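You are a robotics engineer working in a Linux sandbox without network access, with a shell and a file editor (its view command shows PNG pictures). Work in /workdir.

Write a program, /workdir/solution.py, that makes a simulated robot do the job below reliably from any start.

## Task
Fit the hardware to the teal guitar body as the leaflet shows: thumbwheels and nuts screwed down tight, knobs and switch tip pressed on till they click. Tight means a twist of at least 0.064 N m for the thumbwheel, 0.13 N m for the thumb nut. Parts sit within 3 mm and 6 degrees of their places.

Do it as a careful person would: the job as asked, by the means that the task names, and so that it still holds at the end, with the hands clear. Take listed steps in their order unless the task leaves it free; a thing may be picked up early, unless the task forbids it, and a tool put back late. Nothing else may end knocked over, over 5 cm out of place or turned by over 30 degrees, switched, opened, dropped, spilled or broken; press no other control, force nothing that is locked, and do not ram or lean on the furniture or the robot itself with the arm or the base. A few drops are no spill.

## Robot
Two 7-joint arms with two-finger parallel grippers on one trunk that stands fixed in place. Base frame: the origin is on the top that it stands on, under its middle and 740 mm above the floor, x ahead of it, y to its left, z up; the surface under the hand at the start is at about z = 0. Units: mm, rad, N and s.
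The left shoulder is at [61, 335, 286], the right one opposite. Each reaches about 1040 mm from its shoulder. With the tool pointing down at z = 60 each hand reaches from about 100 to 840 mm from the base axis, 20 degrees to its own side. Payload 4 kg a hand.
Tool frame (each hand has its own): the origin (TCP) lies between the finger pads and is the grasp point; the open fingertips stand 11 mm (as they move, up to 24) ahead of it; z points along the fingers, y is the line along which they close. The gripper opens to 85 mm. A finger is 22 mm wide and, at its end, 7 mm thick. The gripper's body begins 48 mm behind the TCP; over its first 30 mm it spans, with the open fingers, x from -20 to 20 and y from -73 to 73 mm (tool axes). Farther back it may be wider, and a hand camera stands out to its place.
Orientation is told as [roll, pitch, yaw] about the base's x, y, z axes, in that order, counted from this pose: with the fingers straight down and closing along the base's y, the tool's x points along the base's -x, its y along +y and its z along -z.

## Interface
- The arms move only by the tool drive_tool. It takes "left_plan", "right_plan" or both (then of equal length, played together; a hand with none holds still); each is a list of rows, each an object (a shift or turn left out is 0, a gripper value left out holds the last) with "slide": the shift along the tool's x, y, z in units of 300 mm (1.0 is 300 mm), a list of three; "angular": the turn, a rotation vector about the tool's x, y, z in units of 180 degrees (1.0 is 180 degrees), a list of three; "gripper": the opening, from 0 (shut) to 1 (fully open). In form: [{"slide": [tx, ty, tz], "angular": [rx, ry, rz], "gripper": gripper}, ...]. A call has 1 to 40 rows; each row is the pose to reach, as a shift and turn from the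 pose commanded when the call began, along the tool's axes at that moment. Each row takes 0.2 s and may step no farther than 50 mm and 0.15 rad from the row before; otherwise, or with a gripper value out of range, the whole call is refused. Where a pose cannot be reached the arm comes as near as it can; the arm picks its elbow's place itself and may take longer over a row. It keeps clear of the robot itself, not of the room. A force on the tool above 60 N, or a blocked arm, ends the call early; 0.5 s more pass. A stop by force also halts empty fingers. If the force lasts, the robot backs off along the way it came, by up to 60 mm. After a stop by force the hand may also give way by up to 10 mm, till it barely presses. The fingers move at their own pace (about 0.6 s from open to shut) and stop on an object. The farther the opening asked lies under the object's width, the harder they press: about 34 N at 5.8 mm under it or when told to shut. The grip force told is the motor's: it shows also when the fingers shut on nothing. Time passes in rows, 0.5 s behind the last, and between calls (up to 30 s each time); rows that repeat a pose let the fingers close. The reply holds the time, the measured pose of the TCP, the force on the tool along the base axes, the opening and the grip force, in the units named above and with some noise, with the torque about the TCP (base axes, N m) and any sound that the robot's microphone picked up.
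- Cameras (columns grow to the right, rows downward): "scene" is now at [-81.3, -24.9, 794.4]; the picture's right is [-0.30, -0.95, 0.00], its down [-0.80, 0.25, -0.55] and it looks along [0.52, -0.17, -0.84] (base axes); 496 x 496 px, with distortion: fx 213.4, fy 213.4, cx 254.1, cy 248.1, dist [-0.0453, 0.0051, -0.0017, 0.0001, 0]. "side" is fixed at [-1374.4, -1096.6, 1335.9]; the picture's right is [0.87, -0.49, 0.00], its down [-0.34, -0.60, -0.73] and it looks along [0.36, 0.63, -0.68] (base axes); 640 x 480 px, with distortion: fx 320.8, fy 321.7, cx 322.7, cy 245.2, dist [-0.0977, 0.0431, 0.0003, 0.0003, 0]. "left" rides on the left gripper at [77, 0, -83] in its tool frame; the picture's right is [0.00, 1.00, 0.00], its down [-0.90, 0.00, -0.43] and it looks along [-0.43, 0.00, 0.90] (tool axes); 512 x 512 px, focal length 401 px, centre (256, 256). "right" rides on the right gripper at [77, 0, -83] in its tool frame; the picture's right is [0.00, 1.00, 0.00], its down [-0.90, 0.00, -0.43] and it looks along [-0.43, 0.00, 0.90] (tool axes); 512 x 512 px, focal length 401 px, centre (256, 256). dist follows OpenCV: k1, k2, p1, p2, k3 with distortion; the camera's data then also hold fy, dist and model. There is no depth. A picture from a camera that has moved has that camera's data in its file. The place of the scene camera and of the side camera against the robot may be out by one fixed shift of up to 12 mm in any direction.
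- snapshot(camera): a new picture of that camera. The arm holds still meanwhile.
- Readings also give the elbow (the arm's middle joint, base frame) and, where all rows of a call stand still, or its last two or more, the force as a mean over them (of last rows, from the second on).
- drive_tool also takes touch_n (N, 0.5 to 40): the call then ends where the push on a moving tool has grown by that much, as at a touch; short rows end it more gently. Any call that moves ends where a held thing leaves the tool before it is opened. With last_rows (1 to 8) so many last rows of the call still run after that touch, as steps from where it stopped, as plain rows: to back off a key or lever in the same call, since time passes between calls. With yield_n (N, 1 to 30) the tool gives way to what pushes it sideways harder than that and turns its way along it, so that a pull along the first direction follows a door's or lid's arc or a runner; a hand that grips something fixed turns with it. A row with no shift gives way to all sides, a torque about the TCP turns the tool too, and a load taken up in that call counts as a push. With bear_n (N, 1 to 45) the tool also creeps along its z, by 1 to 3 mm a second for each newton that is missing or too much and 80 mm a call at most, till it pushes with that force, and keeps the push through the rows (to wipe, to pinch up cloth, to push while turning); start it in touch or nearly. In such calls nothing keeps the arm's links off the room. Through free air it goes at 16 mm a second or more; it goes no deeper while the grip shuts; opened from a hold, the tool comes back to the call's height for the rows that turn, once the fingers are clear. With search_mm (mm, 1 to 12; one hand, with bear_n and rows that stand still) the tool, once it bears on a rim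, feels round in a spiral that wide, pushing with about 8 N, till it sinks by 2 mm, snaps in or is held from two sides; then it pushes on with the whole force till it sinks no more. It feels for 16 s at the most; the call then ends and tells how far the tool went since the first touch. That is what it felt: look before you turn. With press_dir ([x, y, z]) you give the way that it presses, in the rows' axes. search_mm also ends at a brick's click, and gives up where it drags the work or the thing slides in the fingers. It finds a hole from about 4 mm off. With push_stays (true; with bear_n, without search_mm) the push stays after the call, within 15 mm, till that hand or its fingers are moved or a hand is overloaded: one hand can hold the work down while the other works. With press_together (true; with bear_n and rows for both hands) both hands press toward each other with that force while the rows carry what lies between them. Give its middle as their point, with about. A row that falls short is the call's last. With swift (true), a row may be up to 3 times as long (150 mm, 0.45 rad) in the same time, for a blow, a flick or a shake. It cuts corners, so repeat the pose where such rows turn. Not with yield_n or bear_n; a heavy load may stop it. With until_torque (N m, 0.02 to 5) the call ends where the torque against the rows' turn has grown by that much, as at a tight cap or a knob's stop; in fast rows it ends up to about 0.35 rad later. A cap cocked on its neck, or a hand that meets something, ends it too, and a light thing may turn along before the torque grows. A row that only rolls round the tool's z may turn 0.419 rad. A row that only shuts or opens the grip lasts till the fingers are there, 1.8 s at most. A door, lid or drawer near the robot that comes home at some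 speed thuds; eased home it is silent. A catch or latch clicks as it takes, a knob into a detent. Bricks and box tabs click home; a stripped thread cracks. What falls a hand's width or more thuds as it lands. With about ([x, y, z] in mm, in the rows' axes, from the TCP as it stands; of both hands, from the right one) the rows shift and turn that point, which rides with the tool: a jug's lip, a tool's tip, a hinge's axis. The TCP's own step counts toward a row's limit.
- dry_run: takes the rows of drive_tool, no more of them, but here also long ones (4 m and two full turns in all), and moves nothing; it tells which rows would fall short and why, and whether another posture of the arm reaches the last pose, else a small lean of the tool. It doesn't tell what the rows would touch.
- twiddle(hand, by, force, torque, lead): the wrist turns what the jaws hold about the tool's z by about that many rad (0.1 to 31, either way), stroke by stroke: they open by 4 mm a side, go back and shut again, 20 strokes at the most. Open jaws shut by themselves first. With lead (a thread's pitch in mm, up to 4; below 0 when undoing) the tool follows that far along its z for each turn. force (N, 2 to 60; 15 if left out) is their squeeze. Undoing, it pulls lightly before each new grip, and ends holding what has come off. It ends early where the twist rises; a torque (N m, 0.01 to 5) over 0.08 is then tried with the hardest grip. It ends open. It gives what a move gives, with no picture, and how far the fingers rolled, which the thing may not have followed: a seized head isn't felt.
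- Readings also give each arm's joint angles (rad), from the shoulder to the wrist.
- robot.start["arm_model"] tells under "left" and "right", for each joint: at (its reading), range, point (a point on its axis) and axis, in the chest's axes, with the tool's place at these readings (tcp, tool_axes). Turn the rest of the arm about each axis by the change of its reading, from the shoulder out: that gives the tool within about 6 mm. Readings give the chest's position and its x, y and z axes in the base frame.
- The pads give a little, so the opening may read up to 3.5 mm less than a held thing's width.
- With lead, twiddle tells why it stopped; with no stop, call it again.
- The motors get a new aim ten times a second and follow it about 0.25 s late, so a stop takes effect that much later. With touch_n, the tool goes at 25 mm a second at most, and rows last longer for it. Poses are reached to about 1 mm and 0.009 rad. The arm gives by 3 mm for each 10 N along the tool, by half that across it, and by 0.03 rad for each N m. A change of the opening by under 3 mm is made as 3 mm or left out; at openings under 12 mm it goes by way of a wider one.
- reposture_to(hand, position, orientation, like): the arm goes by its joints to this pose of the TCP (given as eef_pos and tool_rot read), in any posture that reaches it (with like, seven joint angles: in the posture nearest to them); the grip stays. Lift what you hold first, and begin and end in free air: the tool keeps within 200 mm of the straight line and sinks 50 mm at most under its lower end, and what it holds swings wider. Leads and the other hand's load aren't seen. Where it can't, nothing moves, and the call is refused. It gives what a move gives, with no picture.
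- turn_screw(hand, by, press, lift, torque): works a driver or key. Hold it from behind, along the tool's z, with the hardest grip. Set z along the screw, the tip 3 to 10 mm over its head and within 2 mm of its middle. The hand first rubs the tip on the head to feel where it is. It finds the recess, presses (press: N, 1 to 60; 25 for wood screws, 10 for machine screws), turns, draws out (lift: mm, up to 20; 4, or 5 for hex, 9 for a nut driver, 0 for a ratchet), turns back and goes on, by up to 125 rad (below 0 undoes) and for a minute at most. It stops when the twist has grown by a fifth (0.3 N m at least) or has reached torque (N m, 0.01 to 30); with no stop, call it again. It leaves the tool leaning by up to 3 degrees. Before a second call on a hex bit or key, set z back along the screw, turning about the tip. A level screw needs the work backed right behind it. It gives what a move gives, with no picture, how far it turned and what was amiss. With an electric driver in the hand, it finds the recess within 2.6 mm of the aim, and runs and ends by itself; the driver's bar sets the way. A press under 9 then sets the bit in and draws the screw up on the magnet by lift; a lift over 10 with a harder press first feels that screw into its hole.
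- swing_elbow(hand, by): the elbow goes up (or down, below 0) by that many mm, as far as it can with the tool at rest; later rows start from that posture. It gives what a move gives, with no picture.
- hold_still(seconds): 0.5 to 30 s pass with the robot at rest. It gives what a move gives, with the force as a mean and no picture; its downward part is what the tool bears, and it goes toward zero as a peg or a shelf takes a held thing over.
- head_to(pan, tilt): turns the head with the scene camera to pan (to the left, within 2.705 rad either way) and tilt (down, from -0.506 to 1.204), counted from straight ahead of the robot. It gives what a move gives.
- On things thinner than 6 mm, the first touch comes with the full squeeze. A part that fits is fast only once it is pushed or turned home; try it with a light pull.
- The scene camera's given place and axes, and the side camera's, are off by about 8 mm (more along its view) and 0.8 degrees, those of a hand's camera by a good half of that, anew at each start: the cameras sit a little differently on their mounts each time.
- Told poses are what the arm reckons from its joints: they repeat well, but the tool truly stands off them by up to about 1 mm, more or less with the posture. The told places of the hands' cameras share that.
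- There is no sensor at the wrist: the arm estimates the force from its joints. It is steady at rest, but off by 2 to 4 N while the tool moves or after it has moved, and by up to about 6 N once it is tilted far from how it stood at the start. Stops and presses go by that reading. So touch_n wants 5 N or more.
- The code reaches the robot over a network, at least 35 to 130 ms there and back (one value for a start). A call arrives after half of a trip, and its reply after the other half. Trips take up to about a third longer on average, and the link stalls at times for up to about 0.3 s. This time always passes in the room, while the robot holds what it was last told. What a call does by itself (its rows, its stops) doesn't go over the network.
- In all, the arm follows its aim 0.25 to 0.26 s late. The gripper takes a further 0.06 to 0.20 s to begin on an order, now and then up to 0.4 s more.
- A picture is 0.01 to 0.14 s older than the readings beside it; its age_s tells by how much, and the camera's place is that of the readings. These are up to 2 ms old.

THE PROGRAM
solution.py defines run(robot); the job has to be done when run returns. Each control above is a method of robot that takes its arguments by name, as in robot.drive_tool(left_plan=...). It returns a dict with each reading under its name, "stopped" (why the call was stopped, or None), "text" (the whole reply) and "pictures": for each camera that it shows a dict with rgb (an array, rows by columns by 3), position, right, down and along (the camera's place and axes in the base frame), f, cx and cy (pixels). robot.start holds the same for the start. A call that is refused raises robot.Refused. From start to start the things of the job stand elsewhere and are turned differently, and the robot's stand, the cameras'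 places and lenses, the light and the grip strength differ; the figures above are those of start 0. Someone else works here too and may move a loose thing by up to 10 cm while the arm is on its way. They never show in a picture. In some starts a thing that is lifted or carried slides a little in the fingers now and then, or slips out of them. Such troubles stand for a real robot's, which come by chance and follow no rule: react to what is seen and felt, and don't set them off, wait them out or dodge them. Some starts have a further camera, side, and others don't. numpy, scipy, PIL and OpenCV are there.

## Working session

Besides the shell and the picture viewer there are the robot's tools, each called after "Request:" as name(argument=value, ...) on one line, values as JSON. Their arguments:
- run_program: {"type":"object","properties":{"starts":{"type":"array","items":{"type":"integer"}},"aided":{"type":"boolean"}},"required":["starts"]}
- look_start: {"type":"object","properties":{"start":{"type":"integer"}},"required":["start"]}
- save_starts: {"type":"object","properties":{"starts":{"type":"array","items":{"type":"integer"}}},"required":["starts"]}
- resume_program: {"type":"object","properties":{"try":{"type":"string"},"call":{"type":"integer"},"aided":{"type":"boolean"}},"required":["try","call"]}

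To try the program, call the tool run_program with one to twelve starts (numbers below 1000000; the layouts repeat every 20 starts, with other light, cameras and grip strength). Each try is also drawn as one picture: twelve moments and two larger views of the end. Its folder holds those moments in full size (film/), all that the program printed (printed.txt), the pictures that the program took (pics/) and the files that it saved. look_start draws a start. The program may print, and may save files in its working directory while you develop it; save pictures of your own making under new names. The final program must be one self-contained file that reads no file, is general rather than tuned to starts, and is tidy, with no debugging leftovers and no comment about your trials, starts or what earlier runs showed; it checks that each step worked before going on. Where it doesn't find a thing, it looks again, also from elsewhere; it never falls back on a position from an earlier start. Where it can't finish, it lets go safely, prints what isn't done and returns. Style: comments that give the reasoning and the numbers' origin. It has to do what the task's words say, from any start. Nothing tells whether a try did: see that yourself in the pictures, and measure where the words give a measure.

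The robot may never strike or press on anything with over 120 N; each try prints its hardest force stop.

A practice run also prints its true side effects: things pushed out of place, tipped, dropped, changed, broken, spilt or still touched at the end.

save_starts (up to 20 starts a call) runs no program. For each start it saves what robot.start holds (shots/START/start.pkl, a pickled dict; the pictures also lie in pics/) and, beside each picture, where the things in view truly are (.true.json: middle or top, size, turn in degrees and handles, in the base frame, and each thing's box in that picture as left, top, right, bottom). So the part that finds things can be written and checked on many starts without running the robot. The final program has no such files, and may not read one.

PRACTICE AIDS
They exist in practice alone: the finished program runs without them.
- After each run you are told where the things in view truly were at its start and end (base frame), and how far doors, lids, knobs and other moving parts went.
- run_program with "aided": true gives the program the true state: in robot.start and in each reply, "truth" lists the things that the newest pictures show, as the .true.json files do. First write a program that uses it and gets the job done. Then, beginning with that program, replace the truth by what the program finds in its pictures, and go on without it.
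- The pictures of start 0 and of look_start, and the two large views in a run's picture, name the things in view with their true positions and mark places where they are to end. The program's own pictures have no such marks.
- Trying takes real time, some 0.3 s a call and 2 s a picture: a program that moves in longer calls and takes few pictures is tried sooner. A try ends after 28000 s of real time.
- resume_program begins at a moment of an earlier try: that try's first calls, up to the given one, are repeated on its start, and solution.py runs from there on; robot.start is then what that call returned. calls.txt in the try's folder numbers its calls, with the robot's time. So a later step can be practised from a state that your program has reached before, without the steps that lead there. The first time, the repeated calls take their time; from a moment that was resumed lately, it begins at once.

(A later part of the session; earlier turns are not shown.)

```bash
cd /workdir; cat src/h_find.py src/i_grips.py
```

```text
# ---------------------------------------------------------------- the table and what stands on it

BENCH_HALF = 640.0      # parts are laid out up to 520 mm along from the body, and may be moved by 100 mm


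def ground_kinds(view, points):
    """For each point, whether the picture shows mat, wood or the teal body there."""
    pixels = view.project(points)
    tones = view.tones(sample(cv2.blur(view.rgb, (3, 3)), pixels))
    return np.array([within(tones, MAT) > 0.6, within(tones, WOOD) > 0.6, tones[..., 1] < -0.15]) & view.shows(pixels)


def shaped(mask, operation, size):
    """A morphological operation with a disc that is size cells wide."""
    disc = cv2.getStructuringElement(cv2.MORPH_ELLIPSE, (size, size))
    return cv2.morphologyEx(mask.astype(np.uint8), operation, disc) > 0


class Room:
    """The room above the table. Whatever a camera has looked through onto bare ground is free;
    the rest is taken as filled, up to a little over the leaflet's 265 mm."""
    CELL, LEVELS = 6, 47

    def __init__(self, views, body, prisms, earlier=None):
        self.grid = grid = earlier.grid if earlier else Grid((-120, body.p[1] - 800), (900, body.p[1] + 800), self.CELL)
        ground = grid.at(MAT_TOP / 2)
        mat, wood, _ = np.sum([ground_kinds(view, ground) for view in views], 0)
        shown = np.sum([view.shows(view.project(ground)) for view in views], 0)
        outline = body.apply(lifted(OUTLINE, 0))
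        guitar = shaped(grid.fill(outline), cv2.MORPH_DILATE, 7)
        # Dark grey is mat only if it joins the ground round the body: shade looks just the same.
        pieces, _ = ndimage.label(shaped((2 * mat > shown) | guitar, cv2.MORPH_OPEN, 7))
        on_mat = (pieces == grid.lookup(pieces.astype(np.float32), body.p[None])[0]) & (2 * mat > shown)
        self.mat = cv2.boxPoints(cv2.minAreaRect(grid.xy[on_mat].astype(np.float32)))
        self.on_mat = grid.fill(self.mat)
        table = hull(np.vstack([grid.xy[shaped(wood > 0, cv2.MORPH_OPEN, 5)], self.mat]))
        self.wall = table[:, 0].max()
        clear, blocked = sum(self.carve(view, outline, prisms) for view in views)
        levels = np.arange(self.LEVELS, dtype=np.int16)[:, None, None] * self.CELL
        heights = np.where(clear > 0, levels, self.LEVELS * self.CELL).min(0)
        # Other kits stand beyond the mat's ends. Their glass valves let the ground show, but not their caps.
        along, ends = body.local(ground)[..., 0], body.local(lifted(self.mat, 0))[:, 0]
        beyond = (along < ends.min()) | (along > ends.max())
        caps = (clear == 0) & (blocked > 1) & (np.roll(clear, -2, 0) > 0) & (levels < 120) & beyond
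        # More pictures let more rays through the glass, so caps that have once been seen are kept.
        self.caps = np.maximum((caps * (levels + self.CELL)).max(0), earlier.caps if earlier else 0)
        heights = np.maximum(heights, self.caps)
        # The body, the parts and the robot's own feet, which stand before x = 130, have exact shapes instead.
        tall = (heights > 30) & ((grid.fill(table) > 0) | (abs(along) > BENCH_HALF))
        tall &= (ground[..., 0] > 130) & (grid.fill(outline) == 0)
        tall = shaped(tall, cv2.MORPH_OPEN, 3)
        # Their wooden holder passes for table too, so they get a low, wide foot.
        foot = tall | shaped(tall, cv2.MORPH_DILATE, 5) & beyond
        self.heights = np.where(tall, heights, 30 * foot)
        # The distance to the nearest filled cell, up to 16 cells: first within each level, then across them.
        space = np.dstack([np.minimum(ndimage.distance_transform_edt(self.heights <= z), 16).astype(np.float32)
                           for z in np.arange(self.LEVELS + 17) * self.CELL])
        self.space = np.sqrt(ndimage.grey_erosion(space ** 2, structure=-span(16)[None, None] ** 2)) * self.CELL
        level = (self.on_mat == 1) & (mat > 0), (self.on_mat == 0) & (wood > 0) & (ground[..., 0] > 130)
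        self.flat = sum(ndimage.distance_transform_edt(ndimage.binary_fill_holes(area) & ~foot & (self.on_mat == 1 - k))
                        for k, area in enumerate(level)) * self.CELL

    def bare(self, view, grid):
        mat, wood, _ = ground_kinds(view, grid.at(MAT_TOP / 2))
        return wood | mat & (grid.fill(self.mat) > 0)

    def carve(self, view, outline, prisms):
        """For each level and cell, whether this camera looks past it at the ground, and whether at something else."""
        grid, eye = self.grid, view.camera.p
        fine = Grid(grid.low, grid.xy[-1, -1], 3)

        def cast(xy, z):
            return eye[:2] + (xy[..., :2] - eye[:2]) * eye[2] / max(eye[2] - z, 1)

        parts = fine.fill(*(hull(np.vstack([prism.polygon, cast(prism.polygon, prism.top)])) for prism in prisms))
        guitar = shaped(fine.fill(outline, cast(outline, BODY_TOP)), cv2.MORPH_DILATE, 5)
        shown = view.shows(view.project(fine.at(0)))
        strange = shown & ~(self.bare(view, fine) | guitar & ground_kinds(view, fine.at(0))[2])
        # Glass and print have gaps that pass for ground: specks go, then gaps are closed and a margin is added.
        strange = shaped(strange & ~shaped(parts, cv2.MORPH_DILATE, 5), cv2.MORPH_OPEN, 3)
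        strange = shaped(shaped(strange, cv2.MORPH_CLOSE, 13), cv2.MORPH_DILATE, 3)
        verdict = (shaped(shown, cv2.MORPH_ERODE, 5) * (1 + strange)).astype(np.uint8)
        verdicts = np.array([sample(verdict, fine.pixels(cast(grid.xy, z)), cv2.INTER_NEAREST, cv2.BORDER_CONSTANT)
                             * (z < eye[2] - 40) for z in range(0, self.LEVELS * self.CELL, self.CELL)])
        return np.array([verdicts == 1, verdicts == 2], np.uint8)

    def floor(self, point):
        return MAT_TOP * float(self.grid.lookup(self.on_mat, np.array([point]))[0])

    def gaps(self, centres, radii):
        cells = (centres - [*self.grid.low, 0]) / self.CELL
        space = ndimage.map_coordinates(self.space, np.moveaxis(cells, -1, 0), order=1, mode='nearest')
        return np.minimum(space - self.CELL / 2, self.wall - centres[..., 0]) - radii


# ---------------------------------------------------------------- finding parts

def propose(field, grid, posture):
    """Where the edges in a field of directions run like the posture's, as (score, place, yaw)."""
    shrink = 2 if posture.kind.radius > 20 else 1
    field = cv2.resize(field, None, fx=1 / shrink, fy=1 / shrink, interpolation=cv2.INTER_AREA)
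    (rows, columns, _), half = field.shape, math.ceil(60 / shrink)
    # The field's rows run along x, so an edge at the angle a to x has the doubled angle pi - 2a there.
    agreement = [np.pad(cv2.transform(field, 100 * np.array([[-math.cos(a), math.sin(a)]])).astype(np.int16), half)
                 for a in np.arange(16) * math.pi / 8]
    yaws = np.arange(0, posture.period or 0.01, math.pi / (20 * shrink))
    sums = np.zeros((len(yaws), rows, columns), np.int16)
    for total, yaw in zip(sums, yaws):
        edges = posture.edges.moved(upright((0, 0, 0), yaw))
        bins = np.round(np.arctan2(edges.tangents[:, 1], edges.tangents[:, 0]) * 16 / math.pi).astype(int) % 16
        for direction, (i, j) in zip(bins, np.round(edges.points[:, :2] / shrink).astype(int) + half):
            total += agreement[direction][i:i + rows, j:j + columns]
    best = sums.max(0) / (100 * len(posture.edges.points))
    peaks = np.argwhere((best >= cv2.dilate(best, np.ones((9, 9)))) & (best > (0.3 if posture.period else 0.45)))
    return [(best[i, j], grid.low + shrink * np.array([i, j]) + (shrink - 1) / 2, yaws[sums[:, i, j].argmax()])
            for i, j in peaks]


def shows_marks(view, kind, frame):
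    """Whether the face that is up has the kind's poles or saddles: steel on the black pickup, else gold."""
    marks, face = (view.tones(np.median(view.colours(view.project(frame.apply(points))), 0))
                   for points in (lifted(kind.marks, kind.height), kind.standing.face))
    lighter, warmer, _ = marks - face
    return lighter > 0.15 if kind is BLACK_PICKUP else warmer > 0.2


def paint_fits(view, posture, frame):
    """0 to 1: whether the picture has the part's colours there."""
    kind = posture.kind
    colours = view.colours(view.project(frame.apply(posture.face)))
    tones = view.tones(np.median(colours, 0))
    fit = within(tones, (BLACK[0], STEEL[1]) if kind in PICKUPS else kind.paint)
    # Under a lamp's glare gold turns as white as steel; such a picture tells little.
    if np.median(colours[:, 1]) > 235 and kind.paint in (STEEL, GOLD):
        fit = max(fit, 0.8)
    if kind is TIP:
        # Where there is hardly any blue, only red over green tells orange (0.31 to 0.66) from gold (up to 0.32).
        fit *= np.clip((tones[1] / 2 - tones[2] - 0.25) / 0.1, 0, 1)
    if kind in PICKUPS and posture is kind.standing:
        # Black shines like steel, so the poles tell the two apart.
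        fit *= shows_marks(view, BLACK_PICKUP, frame) == (kind is BLACK_PICKUP)
    if len(kind.marks) and posture is kind.inverted:
        fit *= not shows_marks(view, kind, frame)
    return float(fit)


def sightings(view, postures, room, anywhere):
    """What may be parts in these postures, each given with its floor's height, as (score, posture, frame)."""
    grid, fields = view.footprint(), {}
    grounds = room.bare(view, grid).astype(np.uint8), ground_kinds(view, grid.at(BODY_TOP))[2].astype(np.uint8)
    for posture, foot in postures:
        bare = grounds[int(foot > BODY_TOP / 2)]
        z = 4 * round((foot + posture.height) / 4)
        if z not in fields:
            pixels = view.project(grid.at(z))
            # Wood grain stays under 2.5 levels a mm.
            fields[z] = directions(view.colours(pixels), 0.8, 2.5) * view.shows(pixels)[..., None]
        for _, place, yaw in sorted(propose(fields[z], grid, posture), key=lambda p: -p[0])[:25]:
            frame = upright([*place, foot], yaw)
            # Parts lie on bare ground, unlike their pictures on the leaflet and the knobs of other things.
            free = min(1.0, max(grid.lookup(bare, frame.apply(posture.around)).mean() / 0.5, 0.8 * anywhere))
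            if free * paint_fits(view, posture, frame) > 0.4:
                frame, match = locate([view], posture.kind.edges.moved(posture.offset), frame,
                                      [1, 1, 0, 0, 0, 0.05 * bool(posture.period)])
                yield match[0] * free * paint_fits(view, posture, frame), posture, frame


def search(views, postures, room, anywhere):
    """Join the sightings of several pictures to parts, as (score, part), the best first."""
    groups = []
    for number, view in enumerate(views):
        for score, posture, frame in sorted(sightings(view, postures, room, anywhere), key=lambda s: -s[0]):
            group = next((g for g in groups if g[0] is posture and np.linalg.norm(g[1].p - frame.p) < 8), None)
            if group is None:
                groups.append([posture, frame, {number: score}])
            else:
                if score > max(group[2].values()):
                    group[1] = frame
                group[2].setdefault(number, score)
    found = []
    for posture, frame, scores in groups:
        # A part may be hidden in the other pictures, but a second sighting makes it surer.
        best, second = sorted([*scores.values(), 0], reverse=True)[:2]
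        found.append((0.75 * best + 0.25 * max(second, best / 2), Part(posture.kind, frame @ posture.offset)))
    return sorted(found, key=lambda item: -item[0])


# ---------------------------------------------------------------- grips

SPARE = 10.0    # how much wider than a part the fingers open for it
QUARTER = math.pi / 2

# Where the fingers may close on a part, in its frame: the camera's heading, the width between the pads,
# the place between them, and how far above its underside the fingertips end. The cost ranks the choices.
Hold = collections.namedtuple('Hold', 'cost heading width x y low')
Grip = collections.namedtuple('Grip', 'cost width tool')


def holds(kind):
    if kind in (BRIDGE, TAILPIECE):
        return [Hold(abs(y) / 25, QUARTER, 2 * kind.half[0], 0, y, kind.low) for y in (0, -18, 18, -33, 33)]
    if kind in PICKUPS:
        return [Hold(0, QUARTER, 38, 0, 0, kind.low), Hold(0.2, 0, 70, 0, 0, kind.low)]
    if kind is RING:
        # Beside the bridge there is no room for a finger, so a ring may also go by its 10 mm end wall,
        # with the inner finger above the pickup.
        return ([Hold(abs(y) / 25, QUARTER, 48, 0, y, kind.low) for y in (0, -20, 20)]
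                + [Hold(0.6, 0, 10.2, 0, y, 4.5) for y in (-40.9, 40.9)])
    if kind is GUARD:
        # One pad lies flat on its straight edge, 22 mm from its origin.
        return [Hold(abs(x) / 25, heading, width, x, 22 - width / 2, kind.low)
                for heading in (0, math.pi) for x, width in ((0, 45.4), (-30, 42.8), (25, 47))]
    # Next to a wall a round part is taken nearer to the pads' edge.
    return [Hold(abs(x) / 2, 0, 2 * kind.outline[0, 0], x, 0, kind.low) for x in (0, -5, 5)]


def end_holds(part):
    """Holds near one end of a long part, which leave the other end to the other hand."""
    kind = part.kind
    if kind is GUARD:
        return [hold._replace(y=-hold.y if part.inverted else hold.y) for hold in holds(kind) if hold.x]
    return [Hold(0, heading, kind.height if part.lies else 2 * kind.half[0], 0, y, min(kind.low, 4))
            for heading in (-QUARTER, QUARTER) for y in (-23, 23)]


def lying_holds(kind):
    """Holds across and along a round part that lies on its side."""
    return [Hold(0, k * QUARTER, width, 0, 0, max(1.3, kind.radius - 8))
            for k, width in enumerate([2 * kind.outline[0, 0], kind.height] * 2)]


def tool_for(hold, lean, corner):
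    """The tool's pose with the pads' lowest corner at the hold's height, this far along the heading."""
    axes = tool_axes(hold.heading, lean)
    lowest = turn_z(hold.heading)[:, 0] * corner + [hold.x, hold.y, hold.low]
    return Pose(lowest - axes @ [-math.copysign(PAD_HALF, lean), 0, tip_reach(hold.width)], axes)


def gripped(tool, part):
    """The part's pose in the tool's frame once the pads have set it square between them."""
    held = tool.inverse() @ part.pose
    closing = held.R[1]
    square = unit(closing * ([0, 0, 1] if abs(closing[2]) > 0.7 else [1, 1, 0]))
    middle = Pose(UP * part.kind.height / 2)
    return held @ middle @ Pose(R=turn(np.cross(square, closing))) @ middle.inverse()


def grips(part, by_an_end=False):
    """The ways to grip a part, in its level frame, the best first."""
    kind, found = part.kind, []
    rolls = part.lies and not kind.period
    # The fingertips reach 3 mm down a flat-sided part, or half way; at a lying round one 2 mm past its axis.
    highest = kind.radius - 2 if rolls else max(part.posture.height - 3, part.posture.height / 2)
    choices = lying_holds(kind) if rolls else end_holds(part) if by_an_end else holds(kind)
    # Raised by 2.2 mm the fingertips clear the mat's edge beside a part on the bare table.
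    # They reach past a thin part's underside only while it lies on its rest.
    rises = (0, 1.3, 1.1 - kind.low) if kind.rest else (0, 2.2, 4)
    for hold, rise in itertools.product(choices, rises):
        hold = hold._replace(cost=hold.cost + rise / 4, low=hold.low + rise)
        if hold.low > highest:
            continue
        for lean in (0, 0.15, -0.15, 0.3, -0.3, 0.45, -0.45, 0.6, -0.6, 0.75, 0.9):
            # A leaning pad reaches deepest at its corner. That is brought near the middle, where the pad's
            # edge is then at most 1.8 mm higher.
            corner = -math.copysign(min(6, 1.8 / math.tan(abs(lean))) if lean else PAD_HALF, lean)
            found.append(Grip(hold.cost + 0.3 * bool(lean) + 2.5 * abs(lean), hold.width, tool_for(hold, lean, corner)))
        if rolls and hold.heading == math.pi:
            # Taken at 62 degrees towards its hole, it stands on the hole when the hand leans 28 degrees
            # the other way. The pads cover 6.5 mm of its length and stay clear of the table both times.
            for lean in (1.08, 0.96, 0.84):
                corner = 6.5 - kind.height / 2 - (kind.radius - hold.low) / math.tan(lean)
                found.append(Grip(hold.cost + 0.5 + 3 * (1.08 - lean), hold.width, tool_for(hold, lean, corner)))
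    return sorted(found, key=lambda grip: grip.cost)
```

```bash
cd /workdir; cat src/j_bench.py
```

```text
# ---------------------------------------------------------------- getting about over the bench

HIGH = 305.0    # with the TCP this high the fingers pass over everything on the bench
# Places on the table to look at, in the body's frame: parts lie up to 520 mm along and 310 mm across from it.
SURVEY = [(-520, -90), (-520, 90), (-370, 230), (-370, 0), (-370, -230), (-170, -230), (-170, 0), (-170, 230),
          (40, -230), (260, -230), (260, 0), (260, 230), (440, 230), (440, 0), (440, -230)]
# Views for calibrating a camera: the wrist's roll, the lean, the distance, and the place on the body.
# Different rolls tell the camera's shift from the body's, different leans its tilt from its shift.
CALIBRATION = [(-1.9, 0, 200, 60, 25), (-1.3, 0.5, 230, 90, -25), (-0.6, -0.2, 180, 40, 0), (0, 0.5, 190, 30, 30),
               (0, 0.1, 160, 70, -30), (0.6, -0.2, 240, 60, 0), (1.3, 0.5, 200, 40, -25), (1.9, 0, 190, 80, 25)]

Choice = collections.namedtuple('Choice', 'cost pose')
Move = collections.namedtuple('Move', 'cost arm part width pick target')
EASY = 2.2      # the cost up to which no better move is looked for
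NO_CHOICE = Choice(math.inf, None)
cost_of = operator.attrgetter('cost')


def aimed(spot, heading, lean, distance=None):
    """The tool pose from which the hand's camera looks at spot; with no distance, from HIGH."""
    axes = tool_axes(heading, lean)
    along, offset = axes @ HAND_CAMERA.R[:, 2], axes @ HAND_CAMERA.p
    return Pose(spot - (distance or (spot[2] - offset[2] - HIGH) / along[2]) * along - offset, axes)


class Bench:
    """What is known of the bench, and how the arms get about over it."""

    def __init__(self, robot):
        self.robot = robot
        self.arms = [Arm(robot, 'left'), Arm(robot, 'right')]
        self.body = None
        self.room = None
        self.parts = []
        self.plank = []         # the rest on which the pickguard and the switch ring are kept
        self.overviews = []
        self.first_views = []   # the survey's pictures,
        self.origins = []       # and the parts as they stood in them
        self.phantoms = []      # what looked like a part from afar but not from near, once for each time
        self.failures = []      # (arm, tool pose) for each that did not work out

    # ---- obstacles

    def things(self, but=None):
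        """All that has a known shape, as prisms."""
        loads = [arm.load for arm in self.arms]
        shapes = [(OUTLINE, 0, 0)] + FITTINGS
        return ([Prism(self.body.apply(lifted(polygon, 0)), self.body.p[2] + top, 0.7) for polygon, _, top in shapes]
                + self.plank + [part.prism() for part in self.parts if part is not but and part not in loads])

    def obstacles(self, but=None):
        everywhere = box(4000, 4000)
        if self.room is not None:
            return ROBOT_FEET + MAST + self.things(but) + [self.room, Prism(everywhere, 0), Prism(self.room.mat, MAT_TOP, 8)]
        # Before the survey all is taken as filled up to the leaflet's height, and the wall as close behind it.
        wall = [] if self.body is None else [Prism(box(2000, 4000, self.body.p[0] + 1350), 2000)]
        return ROBOT_FEET + MAST + wall + [Prism(everywhere, 270)]

    def other(self, arm):
        return self.arms[arm is self.arms[0]]

    def idle_arm(self, arm):
        """The other arm as it will stand while this one works."""
        other = self.other(arm)
        return other.rods(other.parking(), other.elbow_for(other.parking())[1])

    @staticmethod
    def clearance(arm, poses, hand, obstacles, margin=0.0, rises=(0,)):
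        """For each pose, the least gap to the obstacles at any of these rises above it."""
        centres, radii = arm.balls(poses, hand)
        centres = centres + np.reshape(rises, (-1, 1, 1, 1)) * UP
        return np.min([obstacle.gaps(centres, radii + margin).min((0, 2)) for obstacle in obstacles], 0)

    def bad_luck(self, arm, pose):
        """What has failed once is tried in another way if there is one."""
        return sum(1.5 for failed, failure in self.failures
                   if failed is arm and math.dist(failure.p[:2], pose.p[:2]) < 15 and failure.gap(pose)[1] < 0.35)

    def ranked(self, arm, choices, hand, obstacles, margin=0.0, rises=(0,)):
        """The choices of pose that are in reach and free, with the cost of their strain and lack of room added."""
        choices = [Choice(cost + max(arm.strain(pose), arm.strain(pose.shifted(min(rises[-1], 50) * UP))), pose)
                   for cost, pose in choices]
        choices = [choice for choice in choices if choice.cost < math.inf]
        if not choices:
            return []
        gaps, own_gaps = (self.clearance(arm, [pose for _, pose in choices], hand, group, margin, rises)
                          for group in (obstacles, self.idle_arm(arm) + COLUMNS + MAST))
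        # The robot keeps up to 26 mm more from itself than these balls and rods do.
        crowding = 2 * np.maximum(0, 1 - gaps / AMPLE) ** 2 + 4 * np.maximum(0, 1 - own_gaps / 30) ** 2
        return sorted((Choice(cost + more + self.bad_luck(arm, pose), pose) for (cost, pose), more, gap
                       in zip(choices, crowding, np.minimum(gaps, own_gaps)) if gap > 0), key=cost_of)

    # ---- travel

    def go(self, arm, goal, but=None):
        """Take the arm to goal by a free way, with the other arm parked."""
        self.park(self.other(arm))
        self.travel(arm, goal, but)

    def park(self, arm):
        for azimuth in (1.2, 1.0, 1.4):
            if not arm.parked:
                with contextlib.suppress(OutOfReach):
                    self.travel(arm, arm.parking(azimuth))
                    arm.parked = True

    def travel(self, arm, goal, but=None):
        arm.raise_elbow()
        other = self.other(arm)
        with self.attempt(arm, goal):
            rows = self.way(arm, goal, other.rods(other.pose, other.read('elbow')) + self.obstacles(but))
            if rows is None:
                raise OutOfReach(f'the {arm.name} arm has no free way to {goal.p.round()}')
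            arm.parked = False
            stopped = arm.drive(rows[1:])
            if stopped:
                raise Trouble(f'the {arm.name} arm was stopped on its way: {stopped}')

    @contextlib.contextmanager
    def attempt(self, arm, pose):
        """Trouble in this block counts against the pose, unless it is that a part has slipped."""
        try:
            yield
        except Trouble:
            self.failures += [(arm, pose)] * (not arm.lost_load)
            raise

    def way(self, arm, goal, obstacles):
        """Rows from the arm's aim to goal that are free and that the robot accepts, or None.

        Close to the robot the way up may be barred, so there are stops to go by: a step forward from
        either end, and low over the body, from where ways lead under the other arm and past the mast."""
        hand, begun = arm.hand(), [[arm.aim]]

        def onward(rows, stop):
            legs = itertools.islice(self.legs(arm, rows[-1], stop, hand, obstacles), 6)
            return first(rows + leg for leg in legs if arm.can_follow(rows + leg))

        def before(pose):
            return [pose.shifted(120 * turn_z(angle)[:, 0]) for angle in (0, -0.8, 0.8)]

        rows = onward(begun[0], goal)
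        if rows or self.room is None:
            return rows
        middles = [Pose(self.body.p + UP * 85, tool_axes(heading)) for heading in np.arange(8) * math.pi / 4]
        for stops in (before(arm.aim), middles, before(goal)):
            starts = begun[::-1]
            for _, stop in self.ranked(arm, [Choice(0, stop) for stop in stops], hand, obstacles, 7)[:2]:
                with contextlib.suppress(OutOfReach):
                    there = first(onward(start, stop) for start in starts)
                    rows = there and onward(there, goal)
                    log('   by way of', stop.p, bool(there), bool(rows))  # DEV
                    if rows:
                        return rows
                    begun += [there] if there else []
        return None

    @staticmethod
    def legs(arm, start, goal, hand, obstacles):
        """Rows that go up, across and down: the lowest first, but last those that pass nearer than 7 mm."""
        def gaps(poses, margin):
            centres, radii = arm.balls(poses, hand)
            return (obstacle.gaps(centres, radii + margin).min() for obstacle in obstacles)

        # To each thing the way may come as near as its ends are.
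        least = {margin: np.minimum(0, np.subtract(list(gaps([start, goal], margin)), 0.5)) for margin in (0, 3)}
        least[7] = np.zeros(len(obstacles))

        def free(poses, margin):
            return all(gap > limit for gap, limit in zip(gaps(poses, margin), least[margin]))

        top, narrow = max(start.p[2], goal.p[2]), []
        for height in [top] + [z for z in (top + 35, 130, 210, 310, 380) if z > top + 20]:
            leave, arrive = arm.raised(start, height), arm.raised(goal, height)
            up, down = straight(start, leave), straight(arrive, goal)
            if not free(up + down, 0):
                continue
            distance, angle = leave.gap(arrive)
            for across in arm.crossings(leave, arrive, height):
                if distance < 2 and angle < 0.02 and len(across) == 2 or free(across, 7):
                    yield paced(up) + paced(across) + paced(down)
                else:
                    narrow.append((up, across, down))
        yield from (paced(up) + paced(across) + paced(down) for up, across, down in narrow if free(across, 3))

    # ---- looking round

    def look_from(self, arm, choices):
        """A picture from the best of these poses that the arm gets to, in a list; none if there is no such pose."""
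        for _, pose in self.ranked(arm, choices, arm.hand(), self.obstacles(), 9)[:3]:
            with contextlib.suppress(OutOfReach):
                self.go(arm, pose)
                return [arm.look()]
        log('   no view')  # DEV
        return []

    def overview(self, arm, spot):
        """Look at a place from high up, as straight down as the arm allows."""
        if arm.load is None and arm.width < FULL_OPEN - 3 and arm.aim.p[2] > 150:
            arm.grip(FULL_OPEN)
        roll = arm.polar(arm.aim)[5]
        poses = [(lean, aimed(spot, heading, lean)) for heading in np.arange(16) * math.pi / 8
                 for lean in (-0.3, -0.15, 0, 0.2, 0.45, 0.65, 0.85)]
        return self.look_from(arm, [Choice(2 * abs(lean - CAMERA_TILT) + 0.2 * abs(arm.polar(pose)[5] - roll), pose)
                                    for lean, pose in poses])

    def nearer_arm(self, spot):
        return min(self.arms, key=lambda arm: np.linalg.norm(spot - arm.shoulder))

    def survey_spots(self):
        return [self.body.apply([u, v, -BODY_TOP]) for u, v in SURVEY]

    def find_body(self):
        """Find the body with the head's camera; failing that, with the arms out of the way and the head turned."""
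        grid, yaws = Grid((0, -800), (800, 800), 5), np.radians(np.arange(-180, 180, 4))
        score, body = spot_body(View(self.robot.start['pictures']['scene']), grid, yaws)
        for pan in (0, -0.6, 0.6):
            if score > 0.6:
                break
            for arm in self.arms:
                self.park(arm)
            self.robot.head_to(pan=pan, tilt=1.0)
            picture = self.robot.snapshot(camera='scene')['pictures']['scene']
            score, body = max((score, body), spot_body(View(picture), grid, yaws), key=lambda match: match[0])
        if score < 0.4:
            raise Trouble('the teal body is not in view')
        self.body = body

    def refind_body(self, arm):
        """Look at the whole body from above, in case it has been moved. Returns the pictures."""
        views = self.overview(arm, self.body.p)
        for view in views:
            score, body = respot_body(view, self.body, 130)
            log('body from above', score, body.p, body.yaw)  # DEV
            if score > 0.45:
                self.set_body(body)
        return views

    def set_body(self, body):
        self.body = body
        for part in self.parts:
            if part.seat is not None:
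                part.pose = body @ part.seat

    def calibrate(self, arm):
        for _ in range(3):
            views = []
            for roll, best_lean, distance, u, v in CALIBRATION:
                poses = [(lean, aimed(self.body.apply([u, v, 0]), heading, lean, distance))
                         for heading in np.arange(24) * math.pi / 12 for lean in (-0.2, 0, 0.25, 0.5)]
                views += self.look_from(arm, [Choice(2 * abs(arm.polar(pose)[5] - roll) + 2 * abs(lean - best_lean), pose)
                                              for lean, pose in poses])
            if len(views) > 3:
                mount, body, share = calibrate(views, self.body)
                log('calibrated', arm.name, mount[:3], np.degrees(mount[3:]), body.p, np.degrees(body.yaw), share, len(views))  # DEV
                if share > 0.75:
                    arm.mount = mount
                    self.set_body(body)
                    return
            self.refind_body(arm)
        raise Trouble(f'the {arm.name} camera does not show the recesses of the body where they should be')

    def survey(self):
        """Map the bench from high up, calibrate both hand cameras on the body, and find the parts."""
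        self.find_body()
        seen = {}
        for arm in self.arms:
            seen[arm] = self.refind_body(arm)
            spots = [spot for spot in self.survey_spots() if self.nearer_arm(spot) is arm]
            for spot in spots[::-arm.side]:
                seen[arm] += self.overview(arm, spot)
            arm.grey = mat_colour(seen[arm], self.body)
            for view in seen[arm]:
                view.grey = arm.grey
            self.overviews += seen[arm]
        self.map_room()
        for arm in self.arms[::-1]:
            self.calibrate(arm)
            for view in seen[arm]:
                view.remount(arm.mount)
        postures = [(kind.standing, 1 + kind.rest) for kind in LEAFLET_ORDER] + [(TIP.lying, 1)]
        self.adopt(search(self.overviews, postures, self.room, False), 0.42)
        self.first_views, self.origins = list(self.overviews), [part.prism() for part in self.parts]
        self.room = None
        self.map_room()
        log_state(self)  # DEV

    def map_room(self):
        prisms = self.origins + self.plank + [part.prism() for part in self.parts]
        self.room = Room(self.overviews, self.body, prisms, self.room)

    def look_round(self, part):
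        """Room that no camera has looked through counts as filled, so more pictures may open a way to a part."""
        for by in ((0, 0, 0), (50, 0, 0), (0, 50, 0), (-50, 0, 0), (0, -50, 0)):
            self.overviews += self.overview(self.nearer_arm(part.middle), part.middle + by)
        self.map_room()

    def free_seats(self, kind):
        return [seat for seat in kind.seats if not any(part.home is seat for part in self.parts)]

    def could_be(self, part):
        """Whether a part seen here is still missing, is on the table or the body, and is not where another is."""
        kind, middle = part.kind, part.middle
        # The table begins under the robot.
        on_table = -30 < middle[0] < self.room.wall and abs(self.body.local(middle)[0]) < BENCH_HALF
        over_body = self.things()[0].gaps(middle[None] * [1, 1, 0], 1.0)[0] < 0
        # Parts are laid out apart; later they may have fallen against each other, or onto their seat.
        core = middle + (0.3 if self.origins else 0.8) * (part.pose.apply(kind.corners) - middle)
        taken = any(other.prism().gaps(np.vstack([core, middle]) * [1, 1, 0], 0.01).min() < 0 for other in self.parts)
        on_seat = any(np.linalg.norm((self.body.local(middle) - seat.p)[:2]) < 5 for seat in self.free_seats(kind))
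        return (on_table and over_body == (middle[2] > 30) and (on_seat or not taken) and self.doubts(part) < 2
                and len(kind.seats) > sum(other.kind is kind for other in self.parts))

    def adopt(self, found, least):
        """Take over the best of these (score, part). Returns whether there was any."""
        count = len(self.parts)
        for score, part in sorted(found, key=lambda item: -item[0]):
            if score > least and self.could_be(part):
                self.ground(part)
                self.parts.append(part)
                log('found', part.kind.name, part.middle, round(part.frame.yaw, 2), 'lies' * int(part.lies), 'inverted' * int(part.inverted), score)  # DEV
        kept = [part.pose.apply(lifted(box(100, 24) if part.kind is GUARD else circle(24), 0))
                for part in self.parts if part.kind.rest and 8 < part.frame.p[2] < 20]
        if kept and any(part.kind.rest for part in self.parts[count:]):
            self.plank = [Prism(hull(np.vstack(kept)), self.room.floor(kept[0].mean(0)) + GUARD.rest, 0.5)]
        return len(self.parts) > count

    def likelihood(self, part, views):
        """0 to 1. A part looks right from all sides, is hardly inside other things, and is new since the survey."""
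        posture, edges = part.posture, part.posture.edges.moved(part.frame)
        views = [view for view in views if view.shows(view.project(edges.points)).mean() > 0.6]
        if not views:
            return 0.0
        frame, match = locate(views, part.kind.edges.moved(posture.offset), part.frame,
                              [1, 1, 0.5, 0, 0, 0.05 * bool(posture.period)])
        part.pose = frame @ posture.offset
        # It may be hidden or in the glare in some of the pictures.
        score = np.quantile(match * [paint_fits(view, posture, frame) for view in views], 0.6)
        crowded = min(thing.gaps(part.middle[None], 0.0)[0] for thing in ROBOT_FEET + [self.room]) < 0
        if all(np.linalg.norm(origin.middle - part.middle[:2]) > 10 for origin in self.origins):
            shifts = np.array(list(itertools.product(span(3, 1.5), span(3, 1.5), [0])))
            before = max(agreement(view, edges, shifts).max() for view in self.first_views) / len(edges.points)
            # Mere grain agrees by up to 0.3. Something is left of the score, as the survey may have missed it.
            score *= 1 - np.clip(before - 0.3, 0, 0.45)
        return score * (0.6 if crowded else 1) * (0.8 if len(views) < 2 else 1)

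    def doubts(self, part):
        """How often this part has been looked for in vain at its place."""
        return sum(other.kind is part.kind and np.linalg.norm(other.middle - part.middle) < 10 for other in self.phantoms)

    def ground(self, part):
        """Planning goes by the floors' true heights, so the few mm that pictures are off are taken out."""
        floor, foot = self.room.floor(part.middle), part.frame.p[2]
        for level in (floor, floor + part.kind.rest, self.body.p[2]):
            if abs(level - foot) < 4:
                part.pose = part.pose.shifted(UP * (level - foot))
                break

    def seek(self, kind, near=None):
        """Look for a missing part round the place where it last was, and then all over the bench."""
        postures = [(posture, floor) for posture in kind.postures for floor in (1, self.body.p[2])]
        postures += [(kind.standing, 1 + kind.rest)] * bool(kind.rest)
        spots = sorted(self.survey_spots() + [self.body.p], key=lambda spot: self.nearer_arm(spot).parked)
        rounds = [spots[k:k + 4] for k in range(0, len(spots), 4)]
        if near is not None:
            rounds[:0] = near + [(0, 0, 0), (40, 40, 0)], near + [(110, 0, 0), (0, 130, 0), (-110, 0, 0), (0, -130, 0)]
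        views, guesses = [], [Part(kind, self.body @ seat) for seat in self.free_seats(kind)]
        for places in rounds:
            new = [view for spot in places for view in self.overview(self.nearer_arm(spot), spot * [1, 1, 0])]
            views += new
            guesses += [part for _, part in search(new, postures, self.room, True) if self.could_be(part)][:10]
            found = [(self.likelihood(part, views), part) for part in guesses]
            log('seek', kind.name, [(round(float(s), 2), *p.middle.round().tolist()) for s, p in sorted(found, key=lambda i: -i[0])[:3]])  # DEV
            # Parts come to 0.65 and more, look-alikes to under 0.5; a doubtful one is tried only in the end.
            if self.adopt(found, 0.33 if places is rounds[-1] else 0.55):
                return
        self.phantoms.clear()
        raise Trouble(f'no {kind.name} is to be seen on the bench')

    # ---- choosing grips

    def easiest(self, arm, poses, hand, obstacles, margin=0.0):
        """Of these tool poses, the one that is best reached straight from above."""
        choices = [Choice(0, pose) for pose in poses]
        return first(self.ranked(arm, choices, hand, obstacles, margin, (0, 15, 40, 75))) or NO_CHOICE

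    def handiest(self, poses, hand, obstacles):
        """The arm that gets best to one of these poses, and that pose. Changing arms takes time."""
        choices = {arm: self.easiest(arm, poses, hand, obstacles) for arm in self.arms}
        arm = min(choices, key=lambda arm: choices[arm].cost + 0.3 * arm.parked)
        if choices[arm].pose is None:
            raise OutOfReach(f'neither hand gets to {poses[0].p.round()}')
        return arm, choices[arm].pose

    @staticmethod
    def releases(kind, held, target):
        """The tool poses that put a part held like this at target, with the hand on top and the fingers level."""
        _, across, along = (target.R[2] @ kind.turns @ held.R.T).T
        return [target @ Pose(R=axes) @ held.inverse() for axes in kind.turns[(abs(across) < 0.15) & (along < -0.44)]]

    def placing(self, arm, kind, held, width, target, obstacles, margin=0.0):
        """The tool pose at which to let go. It may be a little high where the fingers have no room."""
        # On the body a part has to be 2.5 mm into its guide before it is let go.
        guided = kind.entry - self.body.local(target.p)[2] - 2.5
        best, poses = NO_CHOICE, self.releases(kind, held, target)
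        for drop in (0, 2.2, 3.45, 5.4, 7.3):
            if drop <= guided and 0.15 * drop < best.cost:
                cost, pose = self.easiest(arm, [pose.shifted(drop * UP) for pose in poses],
                                          hand_balls(width, SPARE), obstacles, margin)
                best = min(best, Choice(cost + 0.15 * drop, pose), key=cost_of)
        return best

    def moves(self, part, targets):
        """For each of the targets that the part can be taken to in one grip, the easiest way to do so."""
        obstacles, options, frame = self.obstacles(part), grips(part, part.needs_both_hands), part.frame
        turns = [frame] if part.lies else [frame @ alike for alike in part.kind.alike]
        nominal = [(frame @ grip.tool).inverse() @ part.pose for grip in options]

        @functools.cache
        def picking(k, arm):
            poses = [turned @ options[k].tool for turned in turns]
            return self.easiest(arm, poses, hand_balls(options[k].width, SPARE), obstacles)

        for target in targets:
            best = Move(math.inf, None, part, 0, None, target)
            for (k, grip), arm in itertools.product(enumerate(options), self.arms):
                cost = grip.cost + 0.3 * arm.parked
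                # A hand that leans by more than 0.6 rad is good enough for the table only.
                fit = target.p[2] < BODY_TOP / 2 or grip.tool.R[2, 2] < -0.8 or part.needs_both_hands
                if (fit and cost < best.cost and self.releases(part.kind, nominal[k], target)
                        and cost + picking(k, arm).cost < best.cost):
                    picking_cost, pick = picking(k, arm)
                    # The true grip will be up to half a mm off the planned one.
                    cost += picking_cost + self.placing(arm, part.kind, gripped(pick, part), grip.width, target,
                                                        obstacles, 0.5).cost
                    if cost < best.cost:
                        best = Move(cost, arm, part, grip.width, pick, target)
            if best.arm:
                yield best

    def free_spots(self, part, near):
        """Level, roomy places on the table for this part, the handiest first and 60 mm apart."""
        room, radius = self.room, part.kind.radius
        points = room.grid.at(0)[::2, ::2][room.flat[::2, ::2] > radius + 8]
        gaps = [thing.gaps(points, radius + 20) for thing in self.things(part) + ROBOT_FEET + [room]]
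        # To take it up again a hand needs room higher up too, and is at ease 300 to 540 mm from its shoulder.
        gaps = np.min(gaps + [room.gaps(points + 110 * UP, 65)], 0)
        reach = np.min([abs(np.linalg.norm((points - arm.shoulder)[:, :2], axis=1) - 420) for arm in self.arms], 0)
        costs = np.linalg.norm((points - near)[:, :2], axis=1) - 6 * np.minimum(gaps, 30) + 3 * np.maximum(reach, 120)
        spots = []
        for k in np.argsort(costs):
            if gaps[k] > 0 and len(spots) < 20 and all(math.dist(points[k], spot) > 60 for spot in spots):
                spots.append(points[k] + UP * room.floor(points[k]))
        return spots

    def by_the_table(self, part, target, layings):
        """The best move to one of these poses on the table, rated by the harder of it and the move after it."""
        best, found = None, 0
        for move in self.moves(part, layings):
            laid = Part(part.kind, move.target)
            if best is None or move.cost < best.cost:
                for onward in self.moves(laid, [target if laid.stands else laid.frame]):
                    move = move._replace(cost=max(move.cost, onward.cost))
                    best, found = min(best or move, move, key=cost_of), found + 1
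            if best and best.cost < EASY or found > 12:
                break
        return best

    def next_move(self, part, seat):
        """Straight to its seat if one grip does it with ease; else by way of the table if that is easier."""
        kind, target = part.kind, self.body @ seat
        if part.needs_both_hands:
            return first(self.moves(part, [part.pose]))
        best = first(self.moves(part, [target] * part.stands))
        spots = self.free_spots(part, (part.middle + target.p) / 2)
        yaws = np.arange(8) * math.pi / 4
        stages = [[upright(spot, yaw) for spot in spots for yaw in yaws if yaw < (kind.period or 0.1)]]
        if not part.stands:
            # What cannot be stood up in one grip is first laid down with its hole where a hand can lean towards.
            own = part.frame.inverse() @ part.pose if part.lies else kind.lying.offset
            stages.append([upright(spot, yaw) @ own for spot in spots for yaw in yaws])
        for extra, layings in enumerate(stages, 1):
            if best is None or best.cost > EASY + extra:
                move = self.by_the_table(part, target, layings)
                if move and (best is None or move.cost + extra < best.cost):
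                    best = move._replace(cost=move.cost + extra)
        return best
```

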